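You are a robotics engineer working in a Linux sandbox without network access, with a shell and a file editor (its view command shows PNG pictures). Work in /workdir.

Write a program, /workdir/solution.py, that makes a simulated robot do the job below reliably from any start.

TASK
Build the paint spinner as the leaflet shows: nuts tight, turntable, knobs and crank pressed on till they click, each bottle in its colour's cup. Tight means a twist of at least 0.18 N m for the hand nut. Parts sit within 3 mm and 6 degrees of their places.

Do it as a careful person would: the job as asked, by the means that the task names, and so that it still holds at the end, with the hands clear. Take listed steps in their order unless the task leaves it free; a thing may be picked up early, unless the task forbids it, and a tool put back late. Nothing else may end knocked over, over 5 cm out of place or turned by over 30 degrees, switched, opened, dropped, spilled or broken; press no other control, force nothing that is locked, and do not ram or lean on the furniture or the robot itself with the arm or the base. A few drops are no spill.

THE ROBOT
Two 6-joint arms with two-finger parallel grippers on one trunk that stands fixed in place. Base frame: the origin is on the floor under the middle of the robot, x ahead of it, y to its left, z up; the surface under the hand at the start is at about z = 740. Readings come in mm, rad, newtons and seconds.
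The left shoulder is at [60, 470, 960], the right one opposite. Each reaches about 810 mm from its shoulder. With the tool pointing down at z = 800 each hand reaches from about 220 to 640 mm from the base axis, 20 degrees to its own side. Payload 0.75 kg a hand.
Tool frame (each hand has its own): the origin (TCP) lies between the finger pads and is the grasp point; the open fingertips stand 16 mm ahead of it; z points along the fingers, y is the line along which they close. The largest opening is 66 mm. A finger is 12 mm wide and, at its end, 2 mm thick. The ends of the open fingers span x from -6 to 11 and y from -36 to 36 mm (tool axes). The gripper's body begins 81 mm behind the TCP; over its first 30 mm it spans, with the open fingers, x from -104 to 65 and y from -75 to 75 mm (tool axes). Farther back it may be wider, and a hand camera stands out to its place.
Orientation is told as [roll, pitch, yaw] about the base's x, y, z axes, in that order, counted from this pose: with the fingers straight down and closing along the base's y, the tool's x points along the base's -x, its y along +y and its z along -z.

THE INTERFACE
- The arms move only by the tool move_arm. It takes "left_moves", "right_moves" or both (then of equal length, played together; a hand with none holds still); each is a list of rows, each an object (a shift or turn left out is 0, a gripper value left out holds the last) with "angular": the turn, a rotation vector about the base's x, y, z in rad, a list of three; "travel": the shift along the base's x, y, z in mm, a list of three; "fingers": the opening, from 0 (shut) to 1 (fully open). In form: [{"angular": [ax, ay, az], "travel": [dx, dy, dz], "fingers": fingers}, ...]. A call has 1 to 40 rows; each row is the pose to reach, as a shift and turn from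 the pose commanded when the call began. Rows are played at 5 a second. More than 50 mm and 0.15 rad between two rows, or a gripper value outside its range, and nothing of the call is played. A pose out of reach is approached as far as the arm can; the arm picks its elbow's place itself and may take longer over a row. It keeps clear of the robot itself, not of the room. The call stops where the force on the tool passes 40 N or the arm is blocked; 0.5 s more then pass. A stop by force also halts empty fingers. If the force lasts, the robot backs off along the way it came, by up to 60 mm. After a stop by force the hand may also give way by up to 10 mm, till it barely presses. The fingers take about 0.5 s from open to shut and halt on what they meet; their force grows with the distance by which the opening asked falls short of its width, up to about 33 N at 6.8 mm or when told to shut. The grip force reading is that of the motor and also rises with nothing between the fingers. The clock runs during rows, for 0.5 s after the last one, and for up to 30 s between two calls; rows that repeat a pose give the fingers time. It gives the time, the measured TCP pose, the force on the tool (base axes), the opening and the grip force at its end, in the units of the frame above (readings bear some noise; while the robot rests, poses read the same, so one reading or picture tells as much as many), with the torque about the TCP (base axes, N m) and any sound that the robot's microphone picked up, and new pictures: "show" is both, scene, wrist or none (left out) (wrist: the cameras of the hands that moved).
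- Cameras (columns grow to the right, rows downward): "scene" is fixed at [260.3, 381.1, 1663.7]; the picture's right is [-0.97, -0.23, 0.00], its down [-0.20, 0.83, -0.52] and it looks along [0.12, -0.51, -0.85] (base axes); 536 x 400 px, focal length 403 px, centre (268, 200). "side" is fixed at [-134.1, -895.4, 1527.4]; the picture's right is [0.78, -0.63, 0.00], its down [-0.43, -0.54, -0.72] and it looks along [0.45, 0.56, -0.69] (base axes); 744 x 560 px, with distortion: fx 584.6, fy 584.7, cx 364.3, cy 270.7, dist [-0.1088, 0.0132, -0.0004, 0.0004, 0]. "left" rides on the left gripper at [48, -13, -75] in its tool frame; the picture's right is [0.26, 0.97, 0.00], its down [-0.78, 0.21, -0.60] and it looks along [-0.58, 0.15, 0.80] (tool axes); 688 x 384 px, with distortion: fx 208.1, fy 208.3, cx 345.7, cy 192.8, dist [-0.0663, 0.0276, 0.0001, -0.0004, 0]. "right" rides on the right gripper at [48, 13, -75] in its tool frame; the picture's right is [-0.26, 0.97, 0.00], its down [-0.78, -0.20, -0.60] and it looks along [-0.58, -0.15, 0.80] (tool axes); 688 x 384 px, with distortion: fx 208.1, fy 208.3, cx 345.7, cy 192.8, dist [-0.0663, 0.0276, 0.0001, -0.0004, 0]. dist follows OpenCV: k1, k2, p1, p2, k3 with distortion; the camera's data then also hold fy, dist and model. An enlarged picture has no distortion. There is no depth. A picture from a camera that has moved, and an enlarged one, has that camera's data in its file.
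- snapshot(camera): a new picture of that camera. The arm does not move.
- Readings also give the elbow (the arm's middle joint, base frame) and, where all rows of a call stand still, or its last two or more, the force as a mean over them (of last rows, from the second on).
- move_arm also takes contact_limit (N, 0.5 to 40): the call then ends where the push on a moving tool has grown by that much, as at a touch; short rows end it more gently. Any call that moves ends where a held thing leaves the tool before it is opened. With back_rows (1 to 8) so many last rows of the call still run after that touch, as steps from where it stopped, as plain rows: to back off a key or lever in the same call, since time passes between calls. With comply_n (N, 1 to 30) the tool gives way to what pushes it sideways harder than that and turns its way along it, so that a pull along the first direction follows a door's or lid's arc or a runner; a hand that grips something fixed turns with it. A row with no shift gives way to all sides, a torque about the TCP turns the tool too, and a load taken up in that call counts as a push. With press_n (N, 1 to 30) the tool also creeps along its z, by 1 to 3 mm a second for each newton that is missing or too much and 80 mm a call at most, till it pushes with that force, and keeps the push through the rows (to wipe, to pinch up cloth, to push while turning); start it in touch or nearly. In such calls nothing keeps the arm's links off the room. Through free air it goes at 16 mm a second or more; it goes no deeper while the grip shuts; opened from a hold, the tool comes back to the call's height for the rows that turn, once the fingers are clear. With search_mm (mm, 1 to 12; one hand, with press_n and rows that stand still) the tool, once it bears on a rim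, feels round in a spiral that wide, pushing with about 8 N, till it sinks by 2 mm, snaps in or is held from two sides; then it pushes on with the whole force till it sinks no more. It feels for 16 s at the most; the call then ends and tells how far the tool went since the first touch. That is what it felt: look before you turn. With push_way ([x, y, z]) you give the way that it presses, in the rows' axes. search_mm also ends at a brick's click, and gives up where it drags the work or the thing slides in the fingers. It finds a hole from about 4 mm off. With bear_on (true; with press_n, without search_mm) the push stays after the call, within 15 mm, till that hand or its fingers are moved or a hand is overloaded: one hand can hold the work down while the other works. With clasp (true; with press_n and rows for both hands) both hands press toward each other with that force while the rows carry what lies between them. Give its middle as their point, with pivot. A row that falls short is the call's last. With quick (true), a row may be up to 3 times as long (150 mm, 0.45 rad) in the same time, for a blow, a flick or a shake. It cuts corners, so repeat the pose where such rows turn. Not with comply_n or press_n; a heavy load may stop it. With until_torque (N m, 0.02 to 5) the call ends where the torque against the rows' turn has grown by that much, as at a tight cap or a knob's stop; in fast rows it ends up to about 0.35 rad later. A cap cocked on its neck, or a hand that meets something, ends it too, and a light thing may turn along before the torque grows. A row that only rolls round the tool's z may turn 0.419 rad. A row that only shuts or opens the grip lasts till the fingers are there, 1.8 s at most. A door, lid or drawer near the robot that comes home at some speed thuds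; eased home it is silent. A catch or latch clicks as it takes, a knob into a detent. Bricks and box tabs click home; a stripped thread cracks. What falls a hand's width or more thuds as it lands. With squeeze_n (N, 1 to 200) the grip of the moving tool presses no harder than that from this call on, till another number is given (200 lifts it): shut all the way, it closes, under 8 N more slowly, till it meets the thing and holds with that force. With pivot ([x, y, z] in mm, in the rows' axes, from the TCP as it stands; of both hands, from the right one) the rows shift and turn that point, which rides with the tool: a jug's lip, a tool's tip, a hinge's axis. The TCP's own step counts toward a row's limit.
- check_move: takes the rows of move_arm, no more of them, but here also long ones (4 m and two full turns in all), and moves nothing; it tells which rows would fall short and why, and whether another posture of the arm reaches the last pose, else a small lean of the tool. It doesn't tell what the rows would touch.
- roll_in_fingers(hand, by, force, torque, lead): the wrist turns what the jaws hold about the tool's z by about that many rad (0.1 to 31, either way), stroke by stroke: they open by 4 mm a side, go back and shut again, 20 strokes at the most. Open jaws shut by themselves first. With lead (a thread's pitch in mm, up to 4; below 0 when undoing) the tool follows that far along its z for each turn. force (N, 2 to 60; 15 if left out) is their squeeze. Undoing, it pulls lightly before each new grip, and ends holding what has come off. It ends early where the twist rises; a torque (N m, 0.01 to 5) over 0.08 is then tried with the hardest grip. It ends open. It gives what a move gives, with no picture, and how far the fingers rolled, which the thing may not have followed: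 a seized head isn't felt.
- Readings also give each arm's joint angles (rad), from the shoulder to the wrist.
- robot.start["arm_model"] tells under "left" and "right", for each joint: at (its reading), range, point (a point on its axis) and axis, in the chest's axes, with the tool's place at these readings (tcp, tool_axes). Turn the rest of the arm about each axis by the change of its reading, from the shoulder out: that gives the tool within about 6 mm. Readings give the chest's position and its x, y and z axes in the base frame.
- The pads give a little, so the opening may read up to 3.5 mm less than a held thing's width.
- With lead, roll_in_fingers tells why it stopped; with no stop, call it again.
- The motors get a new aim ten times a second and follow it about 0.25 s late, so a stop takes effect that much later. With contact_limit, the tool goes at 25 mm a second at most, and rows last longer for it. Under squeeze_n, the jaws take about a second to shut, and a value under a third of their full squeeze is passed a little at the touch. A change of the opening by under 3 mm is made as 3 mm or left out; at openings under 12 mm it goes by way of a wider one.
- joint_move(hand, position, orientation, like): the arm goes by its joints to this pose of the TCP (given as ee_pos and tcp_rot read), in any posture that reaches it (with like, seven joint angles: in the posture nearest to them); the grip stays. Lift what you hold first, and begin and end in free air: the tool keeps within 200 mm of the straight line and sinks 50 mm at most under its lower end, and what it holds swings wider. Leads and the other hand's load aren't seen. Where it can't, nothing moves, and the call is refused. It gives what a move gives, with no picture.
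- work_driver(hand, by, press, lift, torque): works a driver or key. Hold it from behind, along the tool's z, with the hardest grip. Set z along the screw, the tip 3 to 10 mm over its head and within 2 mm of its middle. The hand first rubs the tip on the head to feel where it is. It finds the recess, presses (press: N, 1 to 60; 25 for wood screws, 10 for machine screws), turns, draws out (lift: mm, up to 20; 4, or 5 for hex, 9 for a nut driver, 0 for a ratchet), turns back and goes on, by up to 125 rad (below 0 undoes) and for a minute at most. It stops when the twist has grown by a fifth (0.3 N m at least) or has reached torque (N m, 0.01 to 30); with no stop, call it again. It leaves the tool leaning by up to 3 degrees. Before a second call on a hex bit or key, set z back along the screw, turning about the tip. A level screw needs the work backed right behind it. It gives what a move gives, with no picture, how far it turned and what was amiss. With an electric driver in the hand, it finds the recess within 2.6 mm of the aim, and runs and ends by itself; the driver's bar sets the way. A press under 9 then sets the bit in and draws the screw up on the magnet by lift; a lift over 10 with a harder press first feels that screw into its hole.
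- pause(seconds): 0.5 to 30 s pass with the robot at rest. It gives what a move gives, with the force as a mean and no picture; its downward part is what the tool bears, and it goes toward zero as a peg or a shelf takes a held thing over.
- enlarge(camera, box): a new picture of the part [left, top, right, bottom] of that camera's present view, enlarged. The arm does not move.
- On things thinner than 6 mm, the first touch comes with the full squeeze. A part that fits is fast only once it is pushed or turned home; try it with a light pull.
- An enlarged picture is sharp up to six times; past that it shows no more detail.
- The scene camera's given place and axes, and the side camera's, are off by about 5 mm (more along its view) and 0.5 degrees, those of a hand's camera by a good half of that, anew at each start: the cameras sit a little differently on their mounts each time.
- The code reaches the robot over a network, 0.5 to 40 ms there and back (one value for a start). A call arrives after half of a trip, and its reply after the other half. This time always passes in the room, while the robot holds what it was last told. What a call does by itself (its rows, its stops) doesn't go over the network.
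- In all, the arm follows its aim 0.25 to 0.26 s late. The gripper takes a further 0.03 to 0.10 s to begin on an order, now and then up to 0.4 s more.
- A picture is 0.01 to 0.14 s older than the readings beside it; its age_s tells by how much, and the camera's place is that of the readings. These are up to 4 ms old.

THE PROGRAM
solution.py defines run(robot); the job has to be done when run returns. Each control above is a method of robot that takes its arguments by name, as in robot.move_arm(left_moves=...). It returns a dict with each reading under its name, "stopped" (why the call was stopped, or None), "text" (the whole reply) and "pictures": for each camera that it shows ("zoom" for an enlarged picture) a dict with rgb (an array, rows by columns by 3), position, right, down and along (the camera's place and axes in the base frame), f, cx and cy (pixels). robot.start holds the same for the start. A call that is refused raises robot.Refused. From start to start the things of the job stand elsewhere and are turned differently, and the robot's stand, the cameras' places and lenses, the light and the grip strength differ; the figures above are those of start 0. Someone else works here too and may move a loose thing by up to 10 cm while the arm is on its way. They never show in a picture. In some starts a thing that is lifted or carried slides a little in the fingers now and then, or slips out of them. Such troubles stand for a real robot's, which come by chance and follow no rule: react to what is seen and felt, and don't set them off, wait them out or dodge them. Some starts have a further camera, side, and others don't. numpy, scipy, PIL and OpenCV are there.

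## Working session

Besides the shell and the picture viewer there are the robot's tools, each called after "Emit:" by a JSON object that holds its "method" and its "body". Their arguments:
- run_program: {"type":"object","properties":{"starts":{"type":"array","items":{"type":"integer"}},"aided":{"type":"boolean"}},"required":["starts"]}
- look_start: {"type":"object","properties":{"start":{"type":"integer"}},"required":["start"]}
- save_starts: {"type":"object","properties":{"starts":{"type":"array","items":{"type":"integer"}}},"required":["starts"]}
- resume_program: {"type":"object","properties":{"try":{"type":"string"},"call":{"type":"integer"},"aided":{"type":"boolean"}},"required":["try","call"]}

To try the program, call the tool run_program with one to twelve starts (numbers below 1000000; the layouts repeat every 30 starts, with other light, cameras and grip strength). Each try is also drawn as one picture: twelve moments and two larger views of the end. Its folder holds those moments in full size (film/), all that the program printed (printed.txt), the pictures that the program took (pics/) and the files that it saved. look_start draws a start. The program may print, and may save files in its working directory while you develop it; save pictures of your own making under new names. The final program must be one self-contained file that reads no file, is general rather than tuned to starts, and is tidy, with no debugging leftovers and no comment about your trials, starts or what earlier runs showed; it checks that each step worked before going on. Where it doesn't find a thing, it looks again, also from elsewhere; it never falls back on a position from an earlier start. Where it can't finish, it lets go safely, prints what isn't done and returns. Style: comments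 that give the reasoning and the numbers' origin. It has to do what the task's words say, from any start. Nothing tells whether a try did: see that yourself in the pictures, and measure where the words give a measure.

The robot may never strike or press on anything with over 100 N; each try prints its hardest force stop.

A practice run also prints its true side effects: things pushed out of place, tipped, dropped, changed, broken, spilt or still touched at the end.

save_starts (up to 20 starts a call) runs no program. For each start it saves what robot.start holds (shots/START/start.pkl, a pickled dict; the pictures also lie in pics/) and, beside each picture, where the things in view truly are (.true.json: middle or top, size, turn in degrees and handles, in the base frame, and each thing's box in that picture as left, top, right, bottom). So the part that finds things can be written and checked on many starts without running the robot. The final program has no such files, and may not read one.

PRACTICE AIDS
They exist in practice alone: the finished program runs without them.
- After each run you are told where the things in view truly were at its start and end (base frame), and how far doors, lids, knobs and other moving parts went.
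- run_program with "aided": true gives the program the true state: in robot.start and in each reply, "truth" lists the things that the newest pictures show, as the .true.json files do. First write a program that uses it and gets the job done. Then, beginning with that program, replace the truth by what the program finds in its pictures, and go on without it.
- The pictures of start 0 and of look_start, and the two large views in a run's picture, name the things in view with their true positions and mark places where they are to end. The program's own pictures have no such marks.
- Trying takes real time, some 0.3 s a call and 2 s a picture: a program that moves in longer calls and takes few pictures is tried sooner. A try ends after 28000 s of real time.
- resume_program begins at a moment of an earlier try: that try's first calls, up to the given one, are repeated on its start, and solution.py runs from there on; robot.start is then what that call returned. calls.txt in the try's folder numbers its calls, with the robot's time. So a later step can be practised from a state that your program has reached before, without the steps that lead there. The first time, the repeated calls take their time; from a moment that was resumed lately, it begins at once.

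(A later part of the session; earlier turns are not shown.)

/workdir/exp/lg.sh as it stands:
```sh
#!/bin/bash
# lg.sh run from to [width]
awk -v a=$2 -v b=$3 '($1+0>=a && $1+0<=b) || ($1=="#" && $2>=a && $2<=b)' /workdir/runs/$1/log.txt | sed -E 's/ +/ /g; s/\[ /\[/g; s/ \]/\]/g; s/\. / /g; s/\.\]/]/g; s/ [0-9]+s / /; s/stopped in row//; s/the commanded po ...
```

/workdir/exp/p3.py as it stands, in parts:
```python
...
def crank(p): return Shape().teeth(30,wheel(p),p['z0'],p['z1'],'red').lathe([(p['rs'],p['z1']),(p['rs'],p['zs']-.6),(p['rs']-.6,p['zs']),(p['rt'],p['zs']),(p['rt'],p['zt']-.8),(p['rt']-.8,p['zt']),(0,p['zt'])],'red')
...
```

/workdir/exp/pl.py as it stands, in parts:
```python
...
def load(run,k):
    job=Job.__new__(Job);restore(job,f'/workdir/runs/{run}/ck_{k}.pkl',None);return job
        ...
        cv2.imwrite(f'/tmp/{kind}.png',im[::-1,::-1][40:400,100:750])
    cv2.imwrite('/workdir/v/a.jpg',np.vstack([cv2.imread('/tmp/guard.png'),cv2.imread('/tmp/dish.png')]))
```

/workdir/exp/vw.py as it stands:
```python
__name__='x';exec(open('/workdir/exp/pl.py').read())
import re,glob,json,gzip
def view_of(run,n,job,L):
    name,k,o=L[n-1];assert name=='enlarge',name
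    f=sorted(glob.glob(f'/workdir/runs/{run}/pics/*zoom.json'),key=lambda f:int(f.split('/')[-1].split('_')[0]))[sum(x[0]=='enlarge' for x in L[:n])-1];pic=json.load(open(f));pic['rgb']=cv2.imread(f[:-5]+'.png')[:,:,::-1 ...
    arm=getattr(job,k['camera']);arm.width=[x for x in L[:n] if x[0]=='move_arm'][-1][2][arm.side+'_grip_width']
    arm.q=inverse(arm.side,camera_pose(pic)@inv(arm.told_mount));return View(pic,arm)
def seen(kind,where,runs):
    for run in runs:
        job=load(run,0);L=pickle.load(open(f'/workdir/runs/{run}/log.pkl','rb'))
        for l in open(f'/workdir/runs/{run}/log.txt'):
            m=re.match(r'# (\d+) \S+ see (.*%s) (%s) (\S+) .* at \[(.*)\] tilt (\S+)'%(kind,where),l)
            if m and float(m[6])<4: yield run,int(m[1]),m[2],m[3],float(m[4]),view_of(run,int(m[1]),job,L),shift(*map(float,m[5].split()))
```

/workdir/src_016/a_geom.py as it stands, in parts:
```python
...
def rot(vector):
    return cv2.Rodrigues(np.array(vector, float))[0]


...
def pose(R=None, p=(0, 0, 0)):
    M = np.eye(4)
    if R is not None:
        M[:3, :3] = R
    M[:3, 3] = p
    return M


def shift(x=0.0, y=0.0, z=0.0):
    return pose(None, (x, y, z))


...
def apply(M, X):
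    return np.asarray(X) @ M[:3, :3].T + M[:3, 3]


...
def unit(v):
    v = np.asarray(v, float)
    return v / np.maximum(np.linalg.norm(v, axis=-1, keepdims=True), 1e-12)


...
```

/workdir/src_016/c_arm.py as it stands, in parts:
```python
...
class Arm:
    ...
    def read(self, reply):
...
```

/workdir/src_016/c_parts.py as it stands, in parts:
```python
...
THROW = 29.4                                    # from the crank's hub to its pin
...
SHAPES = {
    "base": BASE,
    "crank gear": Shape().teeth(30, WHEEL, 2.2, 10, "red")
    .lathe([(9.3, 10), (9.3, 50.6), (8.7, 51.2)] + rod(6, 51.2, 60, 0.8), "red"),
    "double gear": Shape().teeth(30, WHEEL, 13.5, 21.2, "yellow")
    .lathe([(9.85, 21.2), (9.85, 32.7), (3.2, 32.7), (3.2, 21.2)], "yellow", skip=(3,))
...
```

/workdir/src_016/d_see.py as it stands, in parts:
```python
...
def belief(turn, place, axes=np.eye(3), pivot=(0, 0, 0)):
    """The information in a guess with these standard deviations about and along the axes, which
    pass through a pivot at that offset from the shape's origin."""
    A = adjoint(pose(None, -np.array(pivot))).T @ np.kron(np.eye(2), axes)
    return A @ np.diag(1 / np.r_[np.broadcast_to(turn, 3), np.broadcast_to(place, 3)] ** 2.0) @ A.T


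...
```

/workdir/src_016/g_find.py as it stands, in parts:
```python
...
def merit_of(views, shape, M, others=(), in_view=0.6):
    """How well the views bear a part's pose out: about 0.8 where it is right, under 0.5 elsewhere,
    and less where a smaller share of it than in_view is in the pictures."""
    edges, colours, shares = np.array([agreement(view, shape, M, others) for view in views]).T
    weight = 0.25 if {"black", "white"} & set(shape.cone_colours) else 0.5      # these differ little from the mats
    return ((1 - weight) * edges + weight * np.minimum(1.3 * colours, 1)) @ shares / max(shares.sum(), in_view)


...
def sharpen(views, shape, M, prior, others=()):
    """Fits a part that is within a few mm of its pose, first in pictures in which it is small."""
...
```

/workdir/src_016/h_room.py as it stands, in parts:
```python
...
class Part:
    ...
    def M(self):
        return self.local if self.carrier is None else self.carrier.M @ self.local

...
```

```bash
cd /workdir && for r in runs/016_*; do echo -n "${r#runs/016_}: "; grep -E "snap|click" $r/log.txt | grep -v "^#" | sed -E 's/ +/ /g; s/^([0-9]+) [0-9]+s . ([a-z_]+)<([a-z_]+).*F\[ ?[-0-9.]+ [-0-9.]+ ([-0-9]+)\.\].*/\1:\2:\4/' | tr '\n' ' '; echo; done; exp/lg.sh 016_start53 1850 1900 200
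```

```text
start32: 884:push:14 993:push:17 1040:push:19 
start33: 1177:push:22 1320:push:15 1388:push:22 1436:push:19 
start36: 766:push:20 871:push:18 937:push:22 
start37: 849:push:17 929:push:13 973:push:29 1017:push:24 
start39: 942:push:19 1123:feel_round:8 1159:feel_round:9 1204:push:16 
start41: 943:feel_round:10 1023:push:20 1066:feel_round:11 
start44: 1012:push:20 1144:push:18 1191:push:15 1237:push:15 
start48: 1168:push:16 1251:push:15 1302:push:25 1352:push:20 
start50: 934:push:21 1077:push:17 1120:push:17 1165:push:21 
start51: 836:push:19 916:push:18 960:push:23 1025:push:21 
start53: 1686:push:16 1816:push:22 
start58: 847:push:16 941:push:14 982:push:23 1023:push:17 
1850 r sink<set_down r5 [-0.1 -0.4 -6.7] p[424.3 -335.9 766.3] F[1 0 3] M[-0.16 0.15 0] w19.6 g33 
1851 r sink<set_down r4 [-1.6 0.6 -5.8] p[424.9 -336 764.5] F[0 -1 9] M[-0.1 0.03 -0.04] w19.6 g33 
1852 r fingers<let_go r1 [0 0 0] p[424.1 -333.9 764.4] F[-3 -0 12] M[-0.17 -0.01 -0.08] w33.0 g0 
1853 r let_go<set_down r6 [11 4.2 45.1] p[423.3 -334 789.1] F[-1 -0 -3] M[0.05 -0.08 -0.03] w33.5 g0 
1854 r travel<look_from_above r4 [-3.5 1 71.2] p[423.7 -335.5 859.8] F[-0 0 -3] M[0.08 -0.13 -0.01] w33.5 g0 
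1855 r swing_to<travel r8 [-24.9 -35.2 -5.3] p[403 -366.6 861.5] F[4 2 -2] M[0 0.12 0.01] w66.0 g0 
# 1856 see crank inspect 0.87 d [-2.35 1.14 0.9] [2.72 -0.71 -0.32] at [426.84 -337.33 743.61] tilt 2.41
# 1856 plan crank 5.13 right 0.02 40.00 [-8.11 0 17.61] None
1857 r swing_to<travel r12 [21.9 42.5 -12.1] p[430.2 -328.5 861.2] F[-5 -3 1] M[0.07 -0.09 0] w33.0 g0 
1858 r travel<grasp r4 [-3.3 -1.2 -67.2] p[430 -327.6 796.7] F[2 1 2] M[-0.1 0.06 -0.01] w33.0 g0 
# 1859 see crank grasp 0.84 d [0.06 -0.03 1.02] [-2.84 -2.58 -0.73] at [423.86 -339.54 743.62] tilt 0.05
1860 r approach<grasp r1 [2.3 -1.8 10.4] p[426.9 -330.8 790.7] F[4 3 -2] M[-0.07 0.08 -0.01] w33.0 g0 
1861 r approach<grasp r4 [-4.6 -4.8 -21.4] p[427.7 -332.8 785.8] F[1 1 1] M[-0.01 0.09 -0.05] w33.0 g0 
1862 r grasp<take r7 [4.2 2.7 -22.6] p[427.1 -333.4 761.3] F[-4 -2 2] M[-0.02 0.09 -0.04] w33.0 g0 
1863 r fingers<grasp r1 [0 0 0] p[427.8 -333 761.1] F[-5 -2 3] M[-0.04 0.04 0] w19.6 g33 
1864 r take<fetch r5 [1.4 0.6 20.8] p[427.3 -333.5 766.2] F[4 2 -3] M[0.09 -0.09 0.01] w19.6 g33 
1865 r take<fetch r3 [-0.5 -0.5 21.8] p[427.5 -333.6 789.1] F[5 2 -2] M[0.07 -0.06 -0.02] w19.6 g33 
# 1866 see crank check_load 0.87 d [0.34 0.8 0.87] [0.11 -0.24 -1.05] at [423.61 -340.11 770.59] tilt 0.74
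1867 r travel<bring_over r4 [2 1.1 69.4] p[426.6 -333.7 857.9] F[-1 -0 -3] M[0.1 -0.08 0.02] w19.6 g33 
1868 r swing_to<travel r40 [240 141 -2.1] p[662.2 -185.5 850.7] F[2 1 1] M[-0.04 0.05 0.08] w19.6 g33 
1869 r swing_to<travel r3 [12.3 0.4 8] p[672.5 -184.2 857.3] F[-5 -1 1] M[-0.06 0.07 0.07] w19.6 g33 
# 1871 see base see_host 0.88 d [0.05 0.03 -0.31] [-1.41 -0.02 1.38]
# 1871 see crank gear see_rider 0.75 d [-0.17 -0.03 2.9] [-0.09 -0.19 -0.52] at [635 -115.47 748.11] tilt 0.10
# 1872 see crank check_load 0.71 d [-1.42 -0.91 0.25] [0.37 -0.39 -0.51] at [675.66 -177.39 838.86] tilt 1.46
1873 r swing_to<travel r6 [-36.7 62 24] p[635.5 -125 856.6] F[10 3 -1] M[-0.01 0.04 0.07] w19.6 g32 
1874 r travel<bring_over r1 [1 0.2 -15.9] p[636.2 -124.2 852] F[8 3 -0] M[-0.06 0.05 0.07] w19.6 g33 
# 1875 see crank check_load 0.70 d [-0.88 0.06 0.25] [0.03 -0.38 0.4] at [639.03 -117.44 833.55] tilt 0.66
1876 r approach<bring_over r2 [-2.9 0.8 -12.8] p[633.3 -123 839.7] F[7 2 -1] M[-0.04 0.04 0.04] w19.6 g33 
1877 r approach<bring_over r5 [-4.5 -1.8 -39.4] p[631.8 -122.9 825.5] F[-4 -2 5] M[-0.07 0.02 0.02] w19.6 g32 
# 1877 over [-0.43 0.15 8.25] [0.08 0.41 -0.11]
1878 r sink<work_in r5 [0.3 -0.2 -11.1] p[633.1 -120.9 824.9] F[-6 -3 10] M[-0.07 0.05 0.09] w19.4 g33 
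# 1878 sunk 7.73 [0.8 2.14]
1879 r feel_round<work_in r3 [0 0 0] p[634 -120.7 821.1] F[-1 -1 9] M[0.06 -0.09 -0.07] w19.0 g33 {'press_n': 8, 'search_mm': 3}  3 (right hand): it sank and bears again, or is held from two sides; th
# 1879 searched 3.93
1880 r push<press r3 [-2.2 -1 -6.8] p[633.6 -120.8 819.9] F[3 1 1] M[-0.04 0.04 0.08] w19.0 g33 
1881 r push<press r3 [-4.7 -4.7 -19] p[632.9 -121.4 818.8] F[3 3 5] M[0.01 -0.14 -0.06] w19.0 g32 
1882 r push<press r3 [-8 -0.3 -18.5] p[632.8 -121.4 818.6] F[3 3 13] M[0.08 -0.26 -0.14] w19.0 g33 
1883 r push<press r3 [-8 -1.5 -18.4] p[633.2 -121.5 818.2] F[12 6 19] M[0.11 -0.25 -0.15] w19.0 g32 
1884 r push<press r3 [4.9 -9.2 -12.4] p[633.9 -121.3 817.5] F[1 4 24] M[0.15 0.04 0.05] w19.0 g33 
1885 r push<press r3 [-11 2.1 -16.9] p[633.2 -122.2 810.5] F[11 5 28] M[0.1 -0.18 0.04] w18.9 g33 
1886 r push<press r3 [10.6 -8.2 -0.3] p[634.2 -121.7 808.4] F[-1 2 28] M[0.06 -0.02 0.02] w18.0 g33 
# 1886 pressed [-1.47 2.48 28.43] 0
1887 r push<bear r3 [10.6 9 28.6] p[634.5 -121.4 808.7] F[-12 -3 23] M[-0.1 0.04 0.06] w18.0 g32 
1888 r push<bear r3 [-8.4 22.6 22.4] p[633.8 -120.8 809] F[-3 -5 12] M[0 -0.38 -0.17] w18.0 g33 
1889 r push<bear r3 [12.4 -9.7 16.2] p[633.9 -121 809.1] F[-4 -1 4] M[-0.06 0 -0.01] w18.2 g33 
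1890 r fingers<let_go r1 [0 0 0] p[633.1 -121 806.2] F[-1 -0 2] M[0 -0.06 -0.03] w33.2 g0 
1891 r let_go<insert r6 [8 0.7 58] p[634.7 -121 829.1] F[-0 0 -2] M[0.03 -0.08 -0.04] w33.2 g0 
# 1892 seen on seat 0.32 [0.97 -0.71 -0.56] [0.07 0.29 -0.07] [0.32]
1893 r travel<look_from_above r4 [-5.7 -0.2 74.1] p[635.5 -121.9 903.2] F[-2 0 -2] M[0.03 -0.08 -0.04] w33.2 g0 
1894 r swing_to<travel r37 [-34.8 -14.7 -14.6] p[606.3 -140.2 902.2] F[5 3 -1] M[0.05 0 0.01] w66.0 g0 
# 1895 see base height_seen 0.96 d [-0.19 0.09 -0.08] [0.48 -0.9 -0.09]
# 1896 seen on seat 0.31 [-1.23 -0.89 -1.44] [0.01 -0.14 2.05] [0.31 0.18 0.14 0.2]
# 1896 mishap isn't on its seat
1897 r travel<look_from_above r9 [-28.2 -13 168.4] p[587 -151.4 1072.6] F[7 6 3] M[0.08 -0.11 0.06] w66.0 g0 
1898 r swing_to<travel r8 [-110.7 -29.1 -6.9] p[477.9 -180.8 1076.3] F[7 4 2] M[0.09 -0.09 -0.02] w66.0 g0 
# 1899 see base find_base_again 0.87 d [0.1 -0.22 -0.05] [0.62 -0.56 -0.38]
1900 r swing_to<travel r8 [119.9 30.8 -27] p[588.5 -151 1059.8] F[-7 -3 -3] M[0.07 -0.1 0.03] w66.0 g0 
```

```bash
cd /workdir && rm -f v/a.jpg; cat > exp/mo.py <<'E'
import cv2,glob,sys,numpy as np
# mo.py cols run:call ... : montage of overlays
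c=int(sys.argv[1]);ims=[]
for a in sys.argv[2:]:
    r,n=a.split(':');fs=sorted(glob.glob(f'/workdir/runs/{r[:3]}_start{r[4:]}/o{int(n):04d}_*.jpg'))
    im=cv2.imread(fs[-1]) if fs else np.zeros((384,688,3),np.uint8);im=cv2.resize(im,(516,288),interpolation=cv2.INTER_AREA);cv2.putText(im,a,(3,15),0,0.5,(255,255,255),1);ims.append(im)
while len(ims)%c: ims.append(0*ims[0])
cv2.imwrite('/workdir/v/a.jpg',np.vstack([np.hstack(ims[i:i+c]) for i in range(0,len(ims),c)]))
E
python3 exp/mo.py 2 016_53:1871 016_53:1875 016_53:1892 016_53:1896
```

```text
(no output)
```

View /workdir/v/a.jpg

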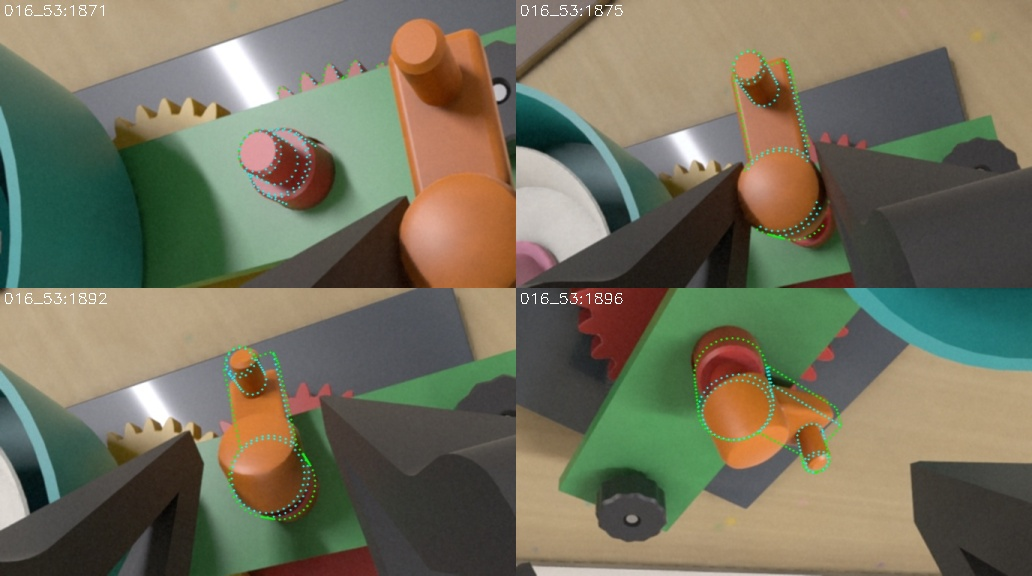

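```bash
cd /workdir && exp/lg.sh 016_start53 2016 2075 170 | grep -vE "travel|r take|fingers<grasp|approach<grasp" | head -40; echo; exp/lg.sh 016_start48 1363 1410 170 | grep -vE "travel|r take|fingers<grasp|approach<grasp" | head -32
```

```text
# 2016 Traceback (most recent call last):
# 2016 CHECKPOINT 13
# 2016 Traceback (most recent call last):
# 2016 CHECKPOINT 14
# 2021 see blue bottle inspect 0.94 d [0.59 0.41 0.08] [5.1 -3.4 -1.61] at [591.15 -442.69 744.87] tilt 0.38
# 2021 plan blue bottle 1.02 right 0.19 30.00 [-0.46 -0.43 37.1] None
# 2024 see blue bottle grasp 0.90 d [0.06 0.05 2.66] [0.58 1 -0.77] at [591.68 -441.75 743.86] tilt 0.21
2029 r grasp<take r7 [6.5 -3.4 -19.6] p[591.9 -441.5 780.4] F[-4 1 2] M[0.06 0.06 0.06] w36.0 g0 
# 2033 see blue bottle check_load 0.78 d [-0.25 0.33 0.19] [1.36 -1.38 -0.17] at [593 -443.99 772.59] tilt 0.59
# 2038 see base see_host 0.95 d [0.02 0.17 0.15] [-0.46 0.66 0.46]
# 2039 see blue bottle check_load 0.71 d [-0.02 0.21 0] [-0.32 -0.08 0.02] at [587.48 -158.25 822.27] tilt 0.61
# 2042 see blue bottle check_load 0.68 d [0.05 0.19 -0] [0.05 0.14 -0.12] at [666.46 -204.01 782.12] tilt 0.39
2043 r approach<bring_over r1 [3.9 1.7 2.4] p[667.7 -205.1 814.3] F[-8 -3 0] M[0.04 -0.09 -0.04] w23.0 g9 
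2044 r approach<bring_over r5 [-3.3 -2 -14.3] p[667.6 -205.5 804.6] F[1 -0 1] M[-0.03 0.12 0] w23.0 g10 
2045 r approach<bring_over r1 [6.7 4 44.5] p[667.2 -205.4 811.1] F[-1 0 -3] M[0.06 -0.04 -0.01] w23.0 g9 
2046 r approach<bring_over r4 [-7 -2.6 -39.2] p[666.1 -204.2 804.8] F[3 2 1] M[-0.07 0.09 0] w23.0 g9 
2047 r approach<bring_over r1 [7.3 4.5 44.2] p[669.5 -204 815.6] F[-0 -1 -3] M[0.06 -0.1 -0.03] w23.0 g10 
2048 r approach<bring_over r5 [-9.2 -3.4 -43.9] p[666.1 -204 805.9] F[3 1 1] M[-0.07 0.14 0.04] w23.0 g9 
# 2048 over [-1.14 0.51 20.5] [0.08 -0.18 0.11]
2049 r sink<work_in r5 [5.3 -0.6 -1.7] p[667.8 -202.8 802.9] F[-5 -2 1] M[-0.07 0.1 0] w23.0 g9 
2050 r sink<work_in r5 [-0.6 -1.7 -7.2] p[669.5 -203.3 802.4] F[-4 -1 4] M[0.02 -0.11 -0.04] w23.0 g10 
2051 r sink<work_in r5 [-3.7 -1.5 -8.4] p[668.3 -204.1 801.4] F[-3 -1 5] M[0.03 -0.18 0.03] w23.0 g9 
# 2051 sunk 15.96 [1.09 0.41]
2052 r feel_round<work_in r3 [0 0 0] p[669.3 -203.9 794.1] F[-5 -2 9] M[0.04 -0.09 -0.03] w22.8 g9 {'press_n': 8, 'search_mm': 3}  3 (right hand): it sank and bears again
# 2052 searched 8.68
2053 r fingers<let_go r1 [0 0 0] p[669.3 -203.5 794.1] F[-1 -0 0] M[-0.05 0.09 -0.04] w35.9 g0 
2054 r let_go<insert r6 [4 1.9 47.6] p[671.7 -203.7 821] F[-0 -0 -2] M[0.07 -0.1 0.04] w35.9 g0 
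# 2055 seen on seat 0.15 [-1.34 -1.48 1.19] [-0.39 -0.27 -0.06] [0.15 0.09 0.08 0.05]
# 2058 see base height_seen 0.87 d [-0.27 -0.1 -0.17] [0.61 0.01 -0.62]
# 2059 seen on seat 0.14 [0.24 -0.7 -0.21] [0.19 0.03 -0.04] [0.14 0.08 0.05 0.07 0.07 0.05 0.06]
# 2059 mishap isn't on its seat
# 2062 see base find_base_again 0.86 d [0.28 -0.06 0.12] [-0.44 -1.13 -0.27]
# 2065 see blue bottle inspect 0.28 d [0 0 0] [0 0 0] at [668.93 -203.94 757.47] tilt 0.79

# 1363 seen on seat 0.78 [-0.07 1.69 1.13] [-0.03 -0.23 -0.25] [0.78]
# 1363 CHECKPOINT 14
# 1366 see blue bottle inspect 0.94 d [0.06 -0.08 0.01] [-0.7 0.66 0.68] at [523.96 -516.28 747.48] tilt 0.45
# 1366 plan blue bottle 0.69 right 0.14 20.00 [-1.19 2.17 43.74] None
# 1369 see blue bottle grasp 0.93 d [0.03 -0.08 -0.44] [0.7 0.01 -1.28] at [524.77 -516.34 745.35] tilt 0.23
1374 r grasp<take r7 [-0.8 1.9 -23.3] p[523.1 -513.5 789.1] F[1 -0 2] M[-0.01 0.06 -0.04] w35.7 g0 
# 1378 see blue bottle check_load 0.87 d [0.5 0.01 0.01] [0.08 0.94 -0.1] at [524.79 -516.63 773.01] tilt 0.50
# 1383 see base see_host 0.90 d [-0.4 0.32 0.03] [1.76 -0.02 -0.13]
# 1384 see blue bottle check_load 0.69 d [-0.09 0.04 -0] [-0.19 -0.22 -0.1] at [574.67 -152.97 824.7] tilt 0.59
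# 1388 see blue bottle check_load 0.65 d [0.11 0.24 0] [-0.14 0.18 -0.07] at [653.59 -194.23 788.65] tilt 0.33
1389 r approach<bring_over r1 [0.5 -1.3 -9.3] p[650.2 -197.7 821] F[1 0 2] M[-0.08 0.08 0.01] w23.1 g9 
1390 r approach<bring_over r5 [-0.3 2.2 -8.1] p[649.9 -196.8 810.5] F[3 1 5] M[0.05 0.16 0] w23.1 g9 
1391 r approach<bring_over r2 [8.4 -0.9 45.9] p[650.1 -199.4 819.5] F[6 3 -2] M[-0.01 0.05 0.02] w23.1 g9 
1392 r approach<bring_over r4 [-5.3 -1.5 -40.1] p[652.6 -198.8 816.7] F[-1 -0 1] M[-0.07 0.09 0.07] w23.1 g9 
1393 r approach<bring_over r1 [3.7 5.6 39.7] p[652.3 -196.1 826.6] F[-2 -0 -1] M[0 -0.05 0.01] w23.1 g9 
1394 r approach<bring_over r6 [-5.8 -7.3 -47.7] p[651.7 -199.8 810.1] F[3 2 7] M[-0.15 0.04 -0.01] w23.1 g9 
# 1394 over [0.51 -1.55 17.38] [0.23 -0.17 -0.01]
1395 r sink<work_in r5 [2.1 3.4 -4.5] p[654.1 -198.5 809.4] F[-3 -1 5] M[-0.05 0.13 0] w23.1 g9 
1396 r sink<work_in r5 [-3.6 0.2 -7.4] p[654.2 -198.3 809.3] F[-2 -1 6] M[-0.02 -0.06 0.01] w23.1 g9 
# 1396 sunk 16.49 [3.03 -0.06]
1397 r feel_round<work_in r3 [0 0 0] p[657.2 -193.7 801.3] F[1 0 8] M[-0.02 0.06 0.04] w22.8 g9 {'press_n': 8, 'search_mm': 3}  3 (right hand): it sank and bears again, o
# 1397 searched 8.59
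1398 r fingers<let_go r1 [0 0 0] p[655.8 -194.3 801.5] F[-4 -2 -1] M[0.09 -0.06 -0.01] w36.0 g0 
1399 r let_go<insert r6 [1.9 1.1 47.8] p[657.5 -193.9 829.6] F[4 2 -2] M[0.05 -0.1 -0.02] w36.0 g0 
# 1400 seen on seat 0.30 [-0.31 1.1 0.02] [-0.22 0.04 0.15] [0.3 0.19 0.17 0.21]
# 1403 see base height_seen 0.90 d [-0.27 -0.23 -0.01] [0.97 0.61 -0.21]
# 1404 seen on seat 0.32 [1.07 0.2 0.72] [-1.54 -0.23 0.19] [0.32 0.21 0.22 0.2 0.23 0.32 0.25]
# 1404 mishap isn't on its seat
# 1407 see base find_base_again 0.82 d [0.51 0.17 0.23] [-0.2 -1.67 -0.93]
# 1410 see blue bottle inspect 0.75 d [-9.1 12.57 -2.51] [-6.73 -4.45 0.04] at [655.18 -195.37 758.99] tilt 14.25
# 1410 plan blue bottle 1.49 right 14.25 40.00 [-0.42 1.08 36.94] None
```

```bash
cd /workdir && cat > exp/st.py <<'E'
import re,glob,sys,collections
D=collections.defaultdict(list)
for r in sorted(glob.glob(f'/workdir/runs/{sys.argv[1]}_*')):
    kind=None;cur=None
    for l in open(r+'/log.txt'):
        m=re.match(r'# \d+ \S+ plan (\D+) ',l)
        if m: kind=m[1].split()[-1] if 'bottle' in m[1] else m[1]
        m=re.match(r'# \d+ \S+ over \[ *(\S+) +(\S+) +([^\s\]]+)',l)
        if m: cur=[];D[kind].append(cur)
        m=re.match(r'# \d+ \S+ (sunk|searched) (\S+)',l)
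        if m: cur.append('%d'%round(float(m[2])))
for k,v in D.items(): print(k,':',' '.join('>'.join(c) for c in v))
E
python3 exp/st.py 016
```

```text
crank gear : 0 27>-2 0 1 2 -1 -1 27>11 1 2 -2 29>0
double gear : 28>7 -1 6 1 9 28>12 6>7 30>13 6 1 26>-1 7
spindle : 0 1 0 29>17 2 28>15 29>0 27>13 27>0 0 27>-1 29>1
spacer : 54>38>-1 54>53>43>37 1 55>39>0 54>44>33 55>46>-4 0 37>-1 56>38>0 38>0 0 0 39>2 0 38>-1 54>0 56>44>31>4 -1 0 0 38>0 54>52>-2 57>1 38>-6
bridge : 22>4>0 2>0 4>3 0 5>1 20>4>-1 5>0 2>1 4>6 5>0 20>12>-3 6>1
nut : 5 13>5 5 15>8 13>4 16>7 6 5 9 16>6 8 15>8 7 5 15>14 6 11>2 13>6 6 14>4 6 7 7
guard : 0 -2 1>0 0 0 1 3>0 0>-1>-1>0 0 2>3 0>-2>-1>-1 -2>5>2>0 0 0 0
turntable : 1 10>1 1 2 4 10>0 1 2 9>0 2 11>2 11>1
dish :           
knob : 2 1 14>1 1 14>0 15>2 1 5 0 14>9>0 2 14>1
crank : 7>-2 -1 9>0 0 8>-1 6>-3 0 -3 7>-1 7>-1 8>4 9>1
bottle : 0 0 -2 -2 2 0 0 0 -1 -1 2 0 -1 -1 -1 -1 -1 -1 16>9 3 -1 -1 -1 1 2 0 0 16>9 3 -1 -1 0
grip : 0 14>12 14>11 14>12 14>12 15>11 14>11 0 11>0 0 2 0 10>9 10>-1 0
```

```bash
cd /workdir && exp/lg.sh 016_start36 990 1075 170 | grep -vE "travel|r take|fingers<grasp|approach<grasp" | head -45
```

```text
# 990 see grip inspect 0.82 d [0.46 -0.15 0.33] [0.34 0.77 -0.69] at [703.46 -600.75 749.33] tilt 89.03
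# 993 see grip tell_ends 0.79 d [0.27 -0.09 0.11] [1.34 -4.04 1.74] at [704.9 -604.81 751.04] tilt 89.58
# 993 ends (np.float64(27.4), np.float32(0.93635476))
# 993 plan grip 13.27 right 89.58 90.00 [-10.83 6.25 17] [338.31 25.69 753.85]
# 998 see grip grasp 0.83 d [-0.12 0.04 -0.35] [-2.04 3.6 -0.72] at [702.86 -601.21 750.32] tilt 89.71
1003 r grasp<take r8 [9.8 -4.5 -22.6] p[703.6 -582.3 765.5] F[-10 2 6] M[-0.04 0.02 0.01] w26.1 g1 
# 1007 see grip check_load 0.81 d [-0.17 0.04 -0.14] [2.2 -1.32 0.67] at [704.77 -602.61 777.41] tilt 89.62
# 1007 ends None
1013 r sink<set_down r5 [2 6.8 -2.9] p[351.2 13.6 789.6] F[-3 -6 1] M[-0.05 0.05 -0.01] w14.9 g33 
1014 r sink<set_down r5 [1.7 -2.2 -7.1] p[351.7 14.7 784.6] F[-2 -3 1] M[-0.12 0.08 -0.04] w14.9 g33 
1015 r sink<set_down r5 [-2.7 -5.3 -10.7] p[350.7 12.1 776.5] F[1 2 1] M[-0.14 0.08 0] w14.9 g33 
1016 r sink<set_down r5 [0.6 0.5 -7] p[351 12.5 768.3] F[0 1 1] M[-0.1 0.03 -0.04] w14.9 g33 
1017 r sink<set_down r4 [2.6 3.7 -1] p[352.7 14.9 766.6] F[-4 -6 4] M[-0.17 0.12 0.06] w14.9 g33 
1018 r sink<set_down r4 [0.3 0.6 16.3] p[351.8 13.7 766.7] F[4 8 1] M[-0.04 0.03 0.02] w14.9 g33 
1019 r sink<set_down r4 [-2.9 -5 -23.2] p[351.6 12.6 766.5] F[-3 -6 8] M[0.12 0.02 -0.01] w14.9 g32 
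1020 r fingers<let_go r1 [0 0 0] p[350.4 10.9 760.5] F[-3 -5 5] M[0.05 -0.04 -0.02] w25.7 g0 
1021 r let_go<set_down r6 [2.5 3.8 45.8] p[348.9 7.4 777] F[0 0 -3] M[0.1 -0.04 0.01] w25.7 g0 
# 1024 see grip inspect 0.85 d [-1.4 -1.35 -0.87] [-0.32 0.74 -0.59] at [338.29 26.52 750.49] tilt 88.15
# 1027 see grip tell_ends 0.89 d [-0.46 -0.46 0.02] [-0.04 -0.16 1.03] at [338.05 26.44 751.74] tilt 89.35
# 1027 ends (np.float64(27.4), np.float32(0.9824965))
# 1027 plan grip 3.62 right 89.35 50.00 [-10.03 5.82 24.43] None
# 1030 see grip grasp 0.85 d [-0.06 -0.06 -0.04] [0.14 -0.34 -0.3] at [338.19 26.1 751.45] tilt 89.27
1035 r grasp<take r7 [-0.6 -0.7 -24.7] p[355.5 9.4 764.5] F[-4 -4 2] M[-0.08 0.09 0.07] w25.7 g0 
# 1039 see grip check_load 0.92 d [0.12 0.11 -0.06] [0.79 0.8 1.74] at [336.38 27.63 780.93] tilt 89.76
# 1039 ends (np.float64(27.4), np.float32(1.1425626))
# 1045 see base see_host 0.94 d [-0.23 0.08 -0.38] [0.63 -2.47 0.21]
# 1045 see crank see_rider 0.86 d [-0.07 0.1 0.26] [-0.09 0.35 0.27] at [612.32 -136.69 798.56] tilt 0.39
# 1046 see grip check_load 0.94 d [0.13 -0.06 0] [-0.06 -0.15 0.58] at [526.94 -134.45 852.67] tilt 0.11
# 1046 ends (np.float64(27.4), np.float32(1.2585595))
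# 1049 see grip check_load 0.81 d [0.01 0.06 0] [-0 0.05 -0.22] at [640.46 -132.86 834.19] tilt 0.39
# 1049 ends (np.float64(27.4), np.float32(1.1422634))
1050 r approach<bring_over r5 [1.3 -2.3 -11.9] p[636 -145.9 845.5] F[-1 -0 3] M[-0.02 0.06 0.12] w14.5 g33 
# 1050 over [0.18 -0.53 14.96] [0.01 0.12 -0.04]
1051 r sink<work_in r5 [-1.3 2.7 -6.8] p[637.7 -145.8 845] F[1 -0 4] M[0.05 0.11 0.12] w14.5 g33 
1052 r sink<work_in r5 [-3.2 0.3 -7.8] p[638 -145.9 844.7] F[0 -1 10] M[0.15 -0.06 -0.06] w14.5 g33 
# 1052 sunk 14.08 [2.13 -0.48]
1053 r feel_round<work_in r3 [0 0 0] p[639.3 -144.7 844.8] F[-0 -1 10] M[0.07 -0.08 -0.11] w14.5 g33 {'press_n': 8, 'search_mm': 3} the right tool went since the first to
# 1053 searched 11.80
# 1053 mishap won't go on
1054 r back_off<recover r7 [8.6 2.6 61.2] p[639.8 -143.7 858.2] F[1 0 -3] M[0 -0.07 -0.05] w14.5 g32 
# 1055 see grip check_load 0.81 d [0.03 0.06 0] [0 0.05 -0.04] at [645.81 -133.5 835.62] tilt 0.29
# 1055 ends (np.float64(27.4), np.float32(1.1392353))
# 1058 see base find_base_again 0.77 d [0.23 -0.26 0.35] [-0.23 1.85 -0.46]
# 1062 see base see_host 0.95 d [-0.34 0.34 -0.3] [0.54 -1.63 0.47]
# 1062 see crank see_rider 0.87 d [-0.06 0.11 2.55] [-0.36 -0.07 0.26] at [612.33 -136.38 798.71] tilt 0.51
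```

```bash
cd /workdir && rm -f v/a.jpg; python3 exp/mo.py 3 016_36:1045 016_36:1049 016_36:1055 016_36:1027 016_36:1039 016_36:1046; grep -E "ends" runs/016_start{33,37,39,44,48,50,51,58}/log.txt | sed -E 's/.*start([0-9]+).log.txt:# ([0-9]+) .* ends /\1:\2 /; s/np.float(64|32)//g; s/[()]//g' | cut -c1-20 | tr '\n' ';'
```

```text
runs/016_start33/log;33:1405 27.4, 1.0896;33:1416 None;33:1424 None;33:1428 None;runs/016_start37/log;37:989 0.0, 0.884445;37:999 None;37:1005 None;37:1009 None;runs/016_start39/log;39:1178 0.0, 0.97630;39:1189 None;39:1194 None;39:1197 None;runs/016_start44/log;44:1211 27.4, 0.8817;44:1220 None;44:1228 None;44:1231 None;runs/016_start48/log;48:1321 27.4, 1.0312;48:1331 27.4, 1.2050;48:1336 27.4, 1.301;48:1339 27.4, 1.3132;runs/016_start50/log;50:1139 27.4, 0.2520;50:1148 None;50:1154 None;50:1157 None;runs/016_start51/log;51:978 27.4, 0.17239;51:988 None;51:994 None;51:997 None;51:1002 None;51:1010 None;51:1013 None;runs/016_start58/log;58:999 27.4, 0.92404;58:1009 27.4, 0.9136;58:1015 27.4, 1.9732;58:1017 27.4, 2.0313;
```

View /workdir/v/a.jpg

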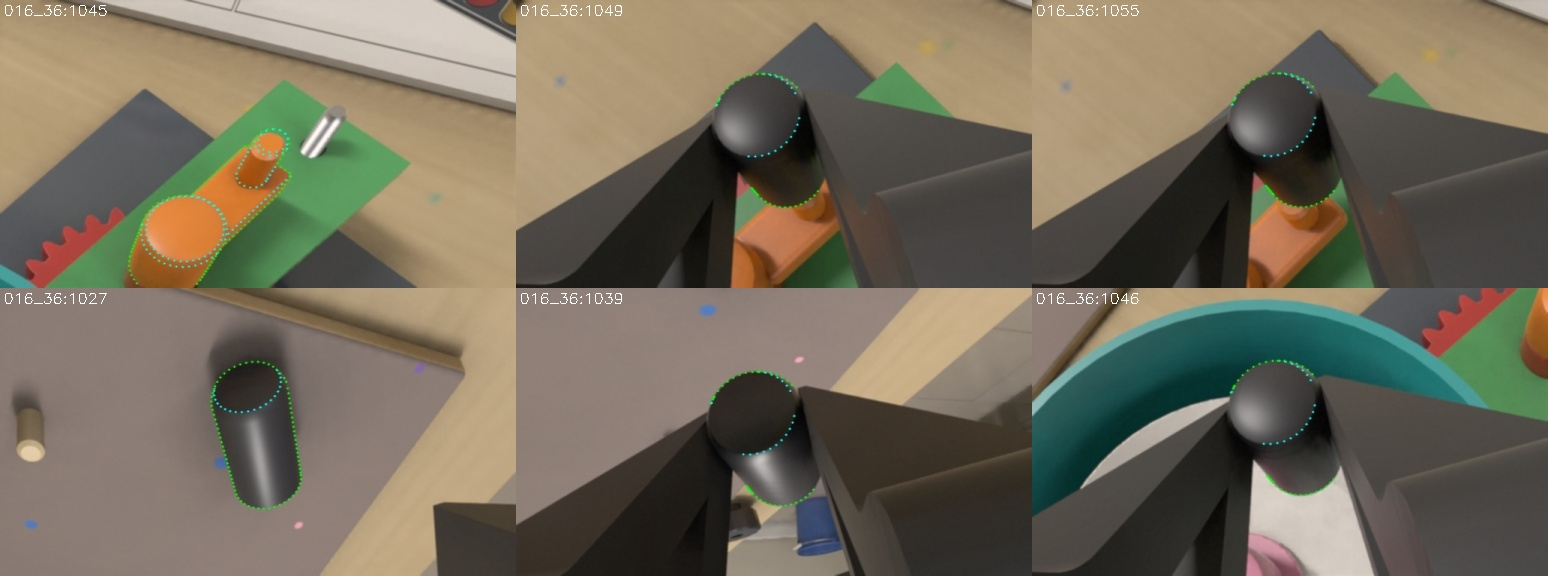

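```bash
cd /workdir && ls runs/016_start36 | grep -v "^o\|^ck" ; grep -iE "crank" runs/016_start36/*.txt -l; cat > exp/t4.py <<'E'
exec(open('/workdir/exp/vw.py').read())
for s in (36,33,37,39,44,48,50,51,58):
    run=f'016_start{s}';job=load(run,13);L=pickle.load(open(f'/workdir/runs/{run}/log.pkl','rb'));crank=job.fitted['crank'];R=crank.M[:3,:3]
    lines=open(f'/workdir/runs/{run}/log.txt').read().split('CHECKPOINT 13')[1].split('CHECKPOINT 14')[0].split('\n')
    for l in lines:
        m=re.match(r'# (\d+) \S+ see base \S+ \S+ d \[(.*?)\]',l)
        if m: R=rot(np.radians(list(map(float,m[2].split()))))@R
        m=re.match(r'# (\d+) \S+ see (crank|grip) (\S+) (\S+) d \[(.*?)\] .* at \[(.*)\] tilt (\S+)',l)
        if m and m[2]=='crank': R=rot(np.radians(list(map(float,m[5].split()))))@R;M=pose(R,list(map(float,m[6].split())));n0=int(m[1])
        if m and m[2]=='grip': n=int(m[1]);g=np.array(list(map(float,m[6].split())))
        if ' over ' in l:
            v0=view_of(run,n0,job,L);ray=unit(v0.eye-apply(M,(THROW,0,21)));v=view_of(run,n,job,L);oth=[(SHAPES['grip'],shift(*g))]
            out=[]
            for sz in (0.05,3):
                N=sharpen([v],crank.shape,M,belief((0.004,0.004,0.05),(3,3,sz)),oth);out+=[apply(N,(THROW,0,21))-apply(M,(THROW,0,21)),round(merit_of([v],crank.shape,N,oth,0.2),2)]
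            print(s,n,ray,unit(v.eye-apply(M,(THROW,0,21))),*out,end=' ')
        if ' sunk ' in l: print(l.split('sunk')[1])
E
python3 exp/t4.py
```

```text
calls.txt
film
film.png
log.pkl
log.txt
pics
printed.txt
solution.py
runs/016_start36/log.txt
36 1049 [-0.65 -0.2   0.73] [-0.07 -0.3   0.95] [-1.16  1.45  0.01] 0.21 [-1.21  1.02  1.33] 0.22  14.08 [ 2.13 -0.48]
36 1067 [-0.69 -0.23  0.69] [ 0.02 -0.32  0.95] [0.84 0.79 0.01] 0.28 [ 0.86  0.97 -0.74] 0.29  14.20 [2.15 0.88]
36 1115 [-0.64 -0.2   0.75] [-0.06 -0.3   0.95] [-1.22  2.87  0.02] 0.91 [-0.57 -0.36  7.02] 0.28  14.26 [2.5  0.63]
36 1131 [-0.66 -0.21  0.73] [-0.05 -0.29  0.95] [0.25 2.79 0.01] 0.86 [0.44 2.   3.46] 0.87  13.70 [3.19 0.22]
36 1177 [-0.64 -0.2   0.74] [-0.07 -0.31  0.95] [-0.13  2.25 -0.01] 0.26 [-0.04  1.61  4.54] 0.89  14.53 [2.6  1.14]
36 1199 [-0.66 -0.21  0.72] [-0.06 -0.32  0.95] [0.88 1.13 0.01] 0.23 [ 0.09 -0.01  4.15] 0.23  14.35 [2.31 0.07]
33 1428 [-0.86 -0.44  0.27] [-0.45 -0.75  0.49] [0. 0. 0.] 0.0 [0. 0. 0.] 0.0  0.30 [0.9  0.55]
37 1009 [ 0.46 -0.84  0.3 ] [ 0.45 -0.83  0.33] [-1.02  1.11 -0.  ] 0.23 [-0.43 -0.29  0.43] 0.23  0.19 [ 1.64 -0.03]
39 1197 [-0.12 -0.99 -0.02] [ 0.28 -0.96  0.02] [0. 0. 0.] 0.0 [0. 0. 0.] 0.0  10.62 [ 1.56 -0.67]
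44 1231 [ 0.45 -0.83  0.33] [ 0.45 -0.82  0.34] [-0.04  0.13 -0.04] 0.89 [ 0.32 -0.93  0.37] 0.88  0.20 [ 0.68 -0.11]
48 1339 [-0.29 -0.33  0.9 ] [-0.05 -0.21  0.98] [ 0.89  0.51 -0.01] 0.84 [1.02 0.31 1.02] 0.81  2.14 [0.78 0.7 ]
50 1157 [ 0.08 -0.99  0.14] [ 0.08 -0.98  0.18] [0. 0. 0.] 0.0 [0. 0. 0.] 0.0  0.09 [ 1.08 -0.14]
51 997 [ 0.46 -0.76  0.46] [ 0.5  -0.79  0.37] [ 0.04  0.41 -0.07] 0.86 [ 0.62 -0.58  0.36] 0.85  9.74 [ 0.87 -0.78]
51 1013 [ 0.28 -0.88  0.39] [ 0.29 -0.86  0.41] [-0.25  0.46 -0.07] 0.95 [ 0.02 -0.37  0.29] 0.93  9.86 [ 1.2  -0.02]
58 1017 [ 0.31 -0.73  0.61] [ 0.12 -0.54  0.83] [-0.59  1.17 -0.01] 0.83 [-0.75  1.88 -1.42] 0.74  0.33 [1.41 0.7 ]
```

```bash
cd /workdir && rm -f v/a.jpg; python3 exp/mo.py 3 016_53:2038 016_53:2042 016_53:2055 016_53:2062 016_48:1400 016_48:1404
```

```text
(no output)
```

View /workdir/v/a.jpg

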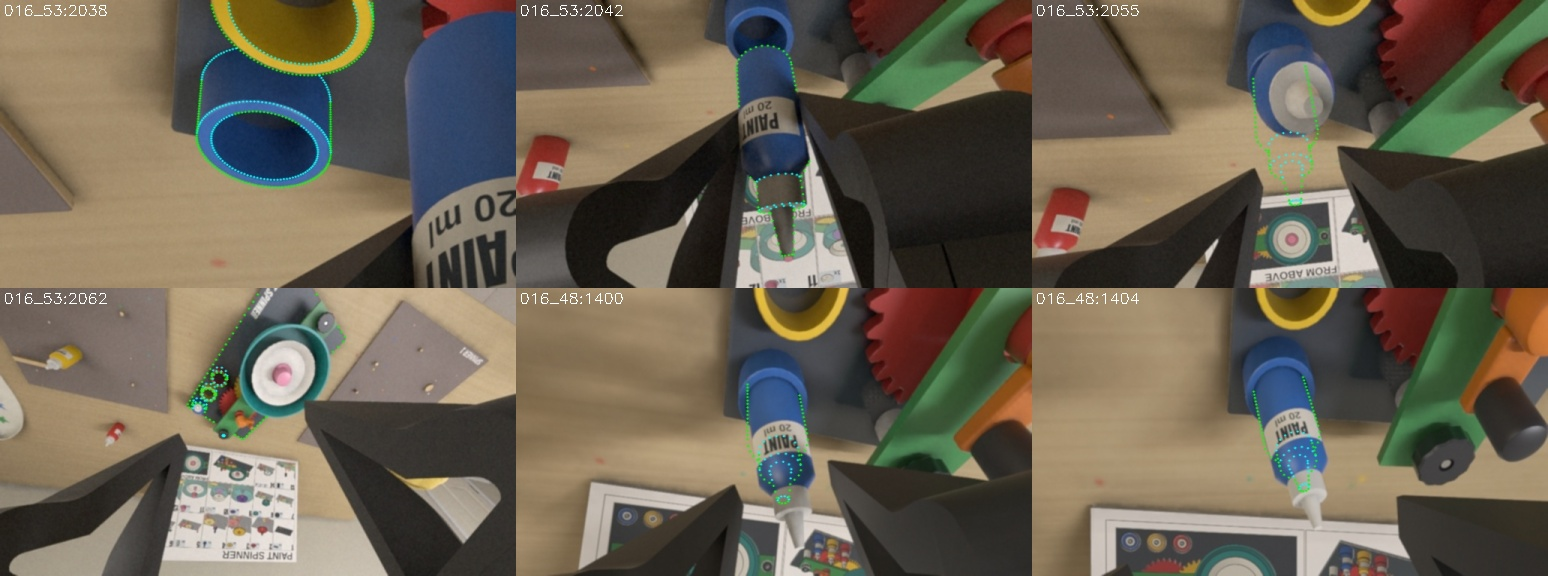

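```bash
cd /workdir && awk '/CHECKPOINT 7/,/CHECKPOINT 8/' runs/016_start53/log.txt | grep -E "^#" | grep -E "strokes|wrench|mishap|stroke " | sed -E 's/ +/ /g; s/^# //; s/ [0-9]+s / /' | awk 'NR<=3 || NR%12==0 || /wrench|mishap/' | cut -c1-150 | tail -32; echo; grep -hE "collar|sunk" <(awk '/CHECKPOINT 8/,/CHECKPOINT 9/' runs/016_start{48,51,44,33}/log.txt) | sed -E 's/ +/ /g; s/^# //; s/ [0-9]+s / /' | cut -c1-110
```

```text
868 strokes right 40.00 [-6.93 0. 20.26] 1.13 0.44
881 stroke 0.70 0.04 24.70 [ 1.19 -0.48 0.47] [-5.9 -5.2 1.5]
891 stroke 1.40 0.07 24.80 [ 1.04 -0.33 0.91] [-6.7 -5.4 0.8]
973 stroke 7.68 0.03 24.80 [1.72 0.41 0.73] [-8.4 -5.1 1.3]
1081 stroke 16.06 0.06 25.50 [ 1.08 -2.4 0.46] [-7.7 -6.5 1.7]
1187 stroke 24.43 0.07 25.00 [-0.02 -2.5 0.4 ] [-5.2 -5.3 0.2]
1299 stroke 32.81 0.06 25.00 [ 0.18 -1.57 0.1 ] [-8.7 -6.1 2.5]
1408 stroke 41.19 0.02 25.20 [ 1.1 -0.82 0.49] [-6.7 -4.8 0.1]
1501 wrench 0.42 [0. 0. 0. 0.16 0.01 0.16 0.22 0.01 0.11 0.08 0.07 0.09 0.07 0.05 0.14 0.12 0.05 0.13 0.11]
1534 wrench 0.40 [0. 0. 0. 0.29 0.38 0.22 0.3 0.31 0.22 0.26 0.18 0.23 0.18 0.3 0.24 0.12 0.19 0.21 0.25 0.14 0.15 0.1 0.24 0.17 0.26 0.3 0.27 0.36]
1568 wrench 0.41 [0. 0. 0. 0.28 0.28 0.23 0.28 0.16 0.21 0.17 0.28 0.23 0.17 0.25 0.23 0.27 0.17 0.26 0.2 0.2 0.09 0.15 0.27 0.1 0.27 0.29 0.38]
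1601 wrench 0.41 [0. 0. 0. 0.38 0.21 0.23 0.25 0.34 0.3 0.27 0.33 0.29 0.27 0.32 0.28 0.25 0.1 0.03 0.05 0.13 0.08 0.03 0.12 0.12 0.13 0.16]

1031 collar [-1.67 2.92 -4.81] [-2. 6.48 0. ] [-2.43 11.06 6.2 ]
1037 sunk -0.15 [-1.32 1.81]
1039 collar [ 0.45 -0.02 3.14] [ 0.72 -2.47 0. ] [0.19 2.37 6.2 ]
1053 sunk -0.78 [0.36 0.11]
1055 collar [-2.5 5.74 -0.98] [-2.55 6.37 0. ] [-2.86 10.4 6.2 ]
1065 sunk -0.84 [1. 1.36]
1067 collar [-0.48 -1.75 0.78] [-0.43 -2.33 0. ] [-0.79 2.25 6.2 ]
1074 sunk -0.13 [-0.94 0.2 ]
1097 collar [-0.45 0.65 -3.2 ] [-0.63 2.94 0. ] [-0.98 7.37 6.2 ]
1105 sunk -0.15 [ 0.68 -0.58]
1107 collar [-1.24 1.02 6.09] [-0.89 -3.65 0. ] [-1.25 1.11 6.2 ]
632 collar [-0.97 1. -0.09] [-0.9 1.09 0. ] [3.93 7.3 6.2 ]
639 sunk -0.06 [ 1.26 -1.19]
641 collar [ 2.03 4.85 -0.68] [2.53 5.46 0. ] [ 7.14 11.01 6.2 ]
648 sunk -1.77 [-0.33 0.45]
650 collar [0.44 0.29 1.33] [-0.58 -1. 0. ] [4.14 5.01 6.2 ]
658 sunk -0.58 [ 0.21 -0.17]
660 collar [ 1.32 4.05 -0.39] [ 1.61 4.4 -0. ] [ 6.19 10. 6.2 ]
670 sunk -0.58 [ 0.64 -0.65]
693 collar [-0.76 -0.27 0.15] [-0.88 -0.42 0. ] [3.81 5.8 6.2 ]
701 sunk -1.59 [-0.73 -0.67]
703 collar [1.49 1.06 5.18] [-2.68 -4.26 0. ] [2.31 2.11 6.2 ]
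712 sunk 4.86 [-0.05 -2.25]
714 collar [3.17 5.75 0.61] [2.72 5.19 0. ] [ 7.35 10.9 6.2 ]
723 sunk 1.91 [ 0.4 -0.02]
725 collar [ 3.53 5.03 -0.38] [3.81 5.37 0. ] [ 8.29 10.93 6.2 ]
736 sunk -0.20 [ 0.14 -0.85]
782 collar [-1.23 -1.68 -0.42] [-1.55 -1.35 0. ] [-6.24 3.55 6.2 ]
797 sunk 0.23 [ 0.79 -0.01]
799 collar [-1.17 0.41 6.24] [ 3.89 -4.72 0. ] [-1.13 0.37 6.2 ]
932 collar [-1.25 -0.41 -0.42] [-1.07 -0.17 0. ] [1.43 3.41 6.2 ]
938 sunk 3.15 [ 0.73 -0.68]
940 collar [1.11 0.69 0.26] [1.01 0.54 0. ] [3.37 3.87 6.2 ]
950 sunk 0.13 [ 0.41 -0.11]
952 collar [0.38 0.18 6.75] [-2.44 -3.95 0. ] [ 0.15 -0.16 6.2 ]
1104 collar [ 0.71 1.14 -1.29] [-0.22 2.47 0. ] [-4.68 8.79 6.2 ]
1111 sunk -1.69 [0.04 0.12]
1113 collar [-0.76 0.73 5.77] [ 3.72 -5.64 0. ] [-1.09 1.2 6.2 ]
```

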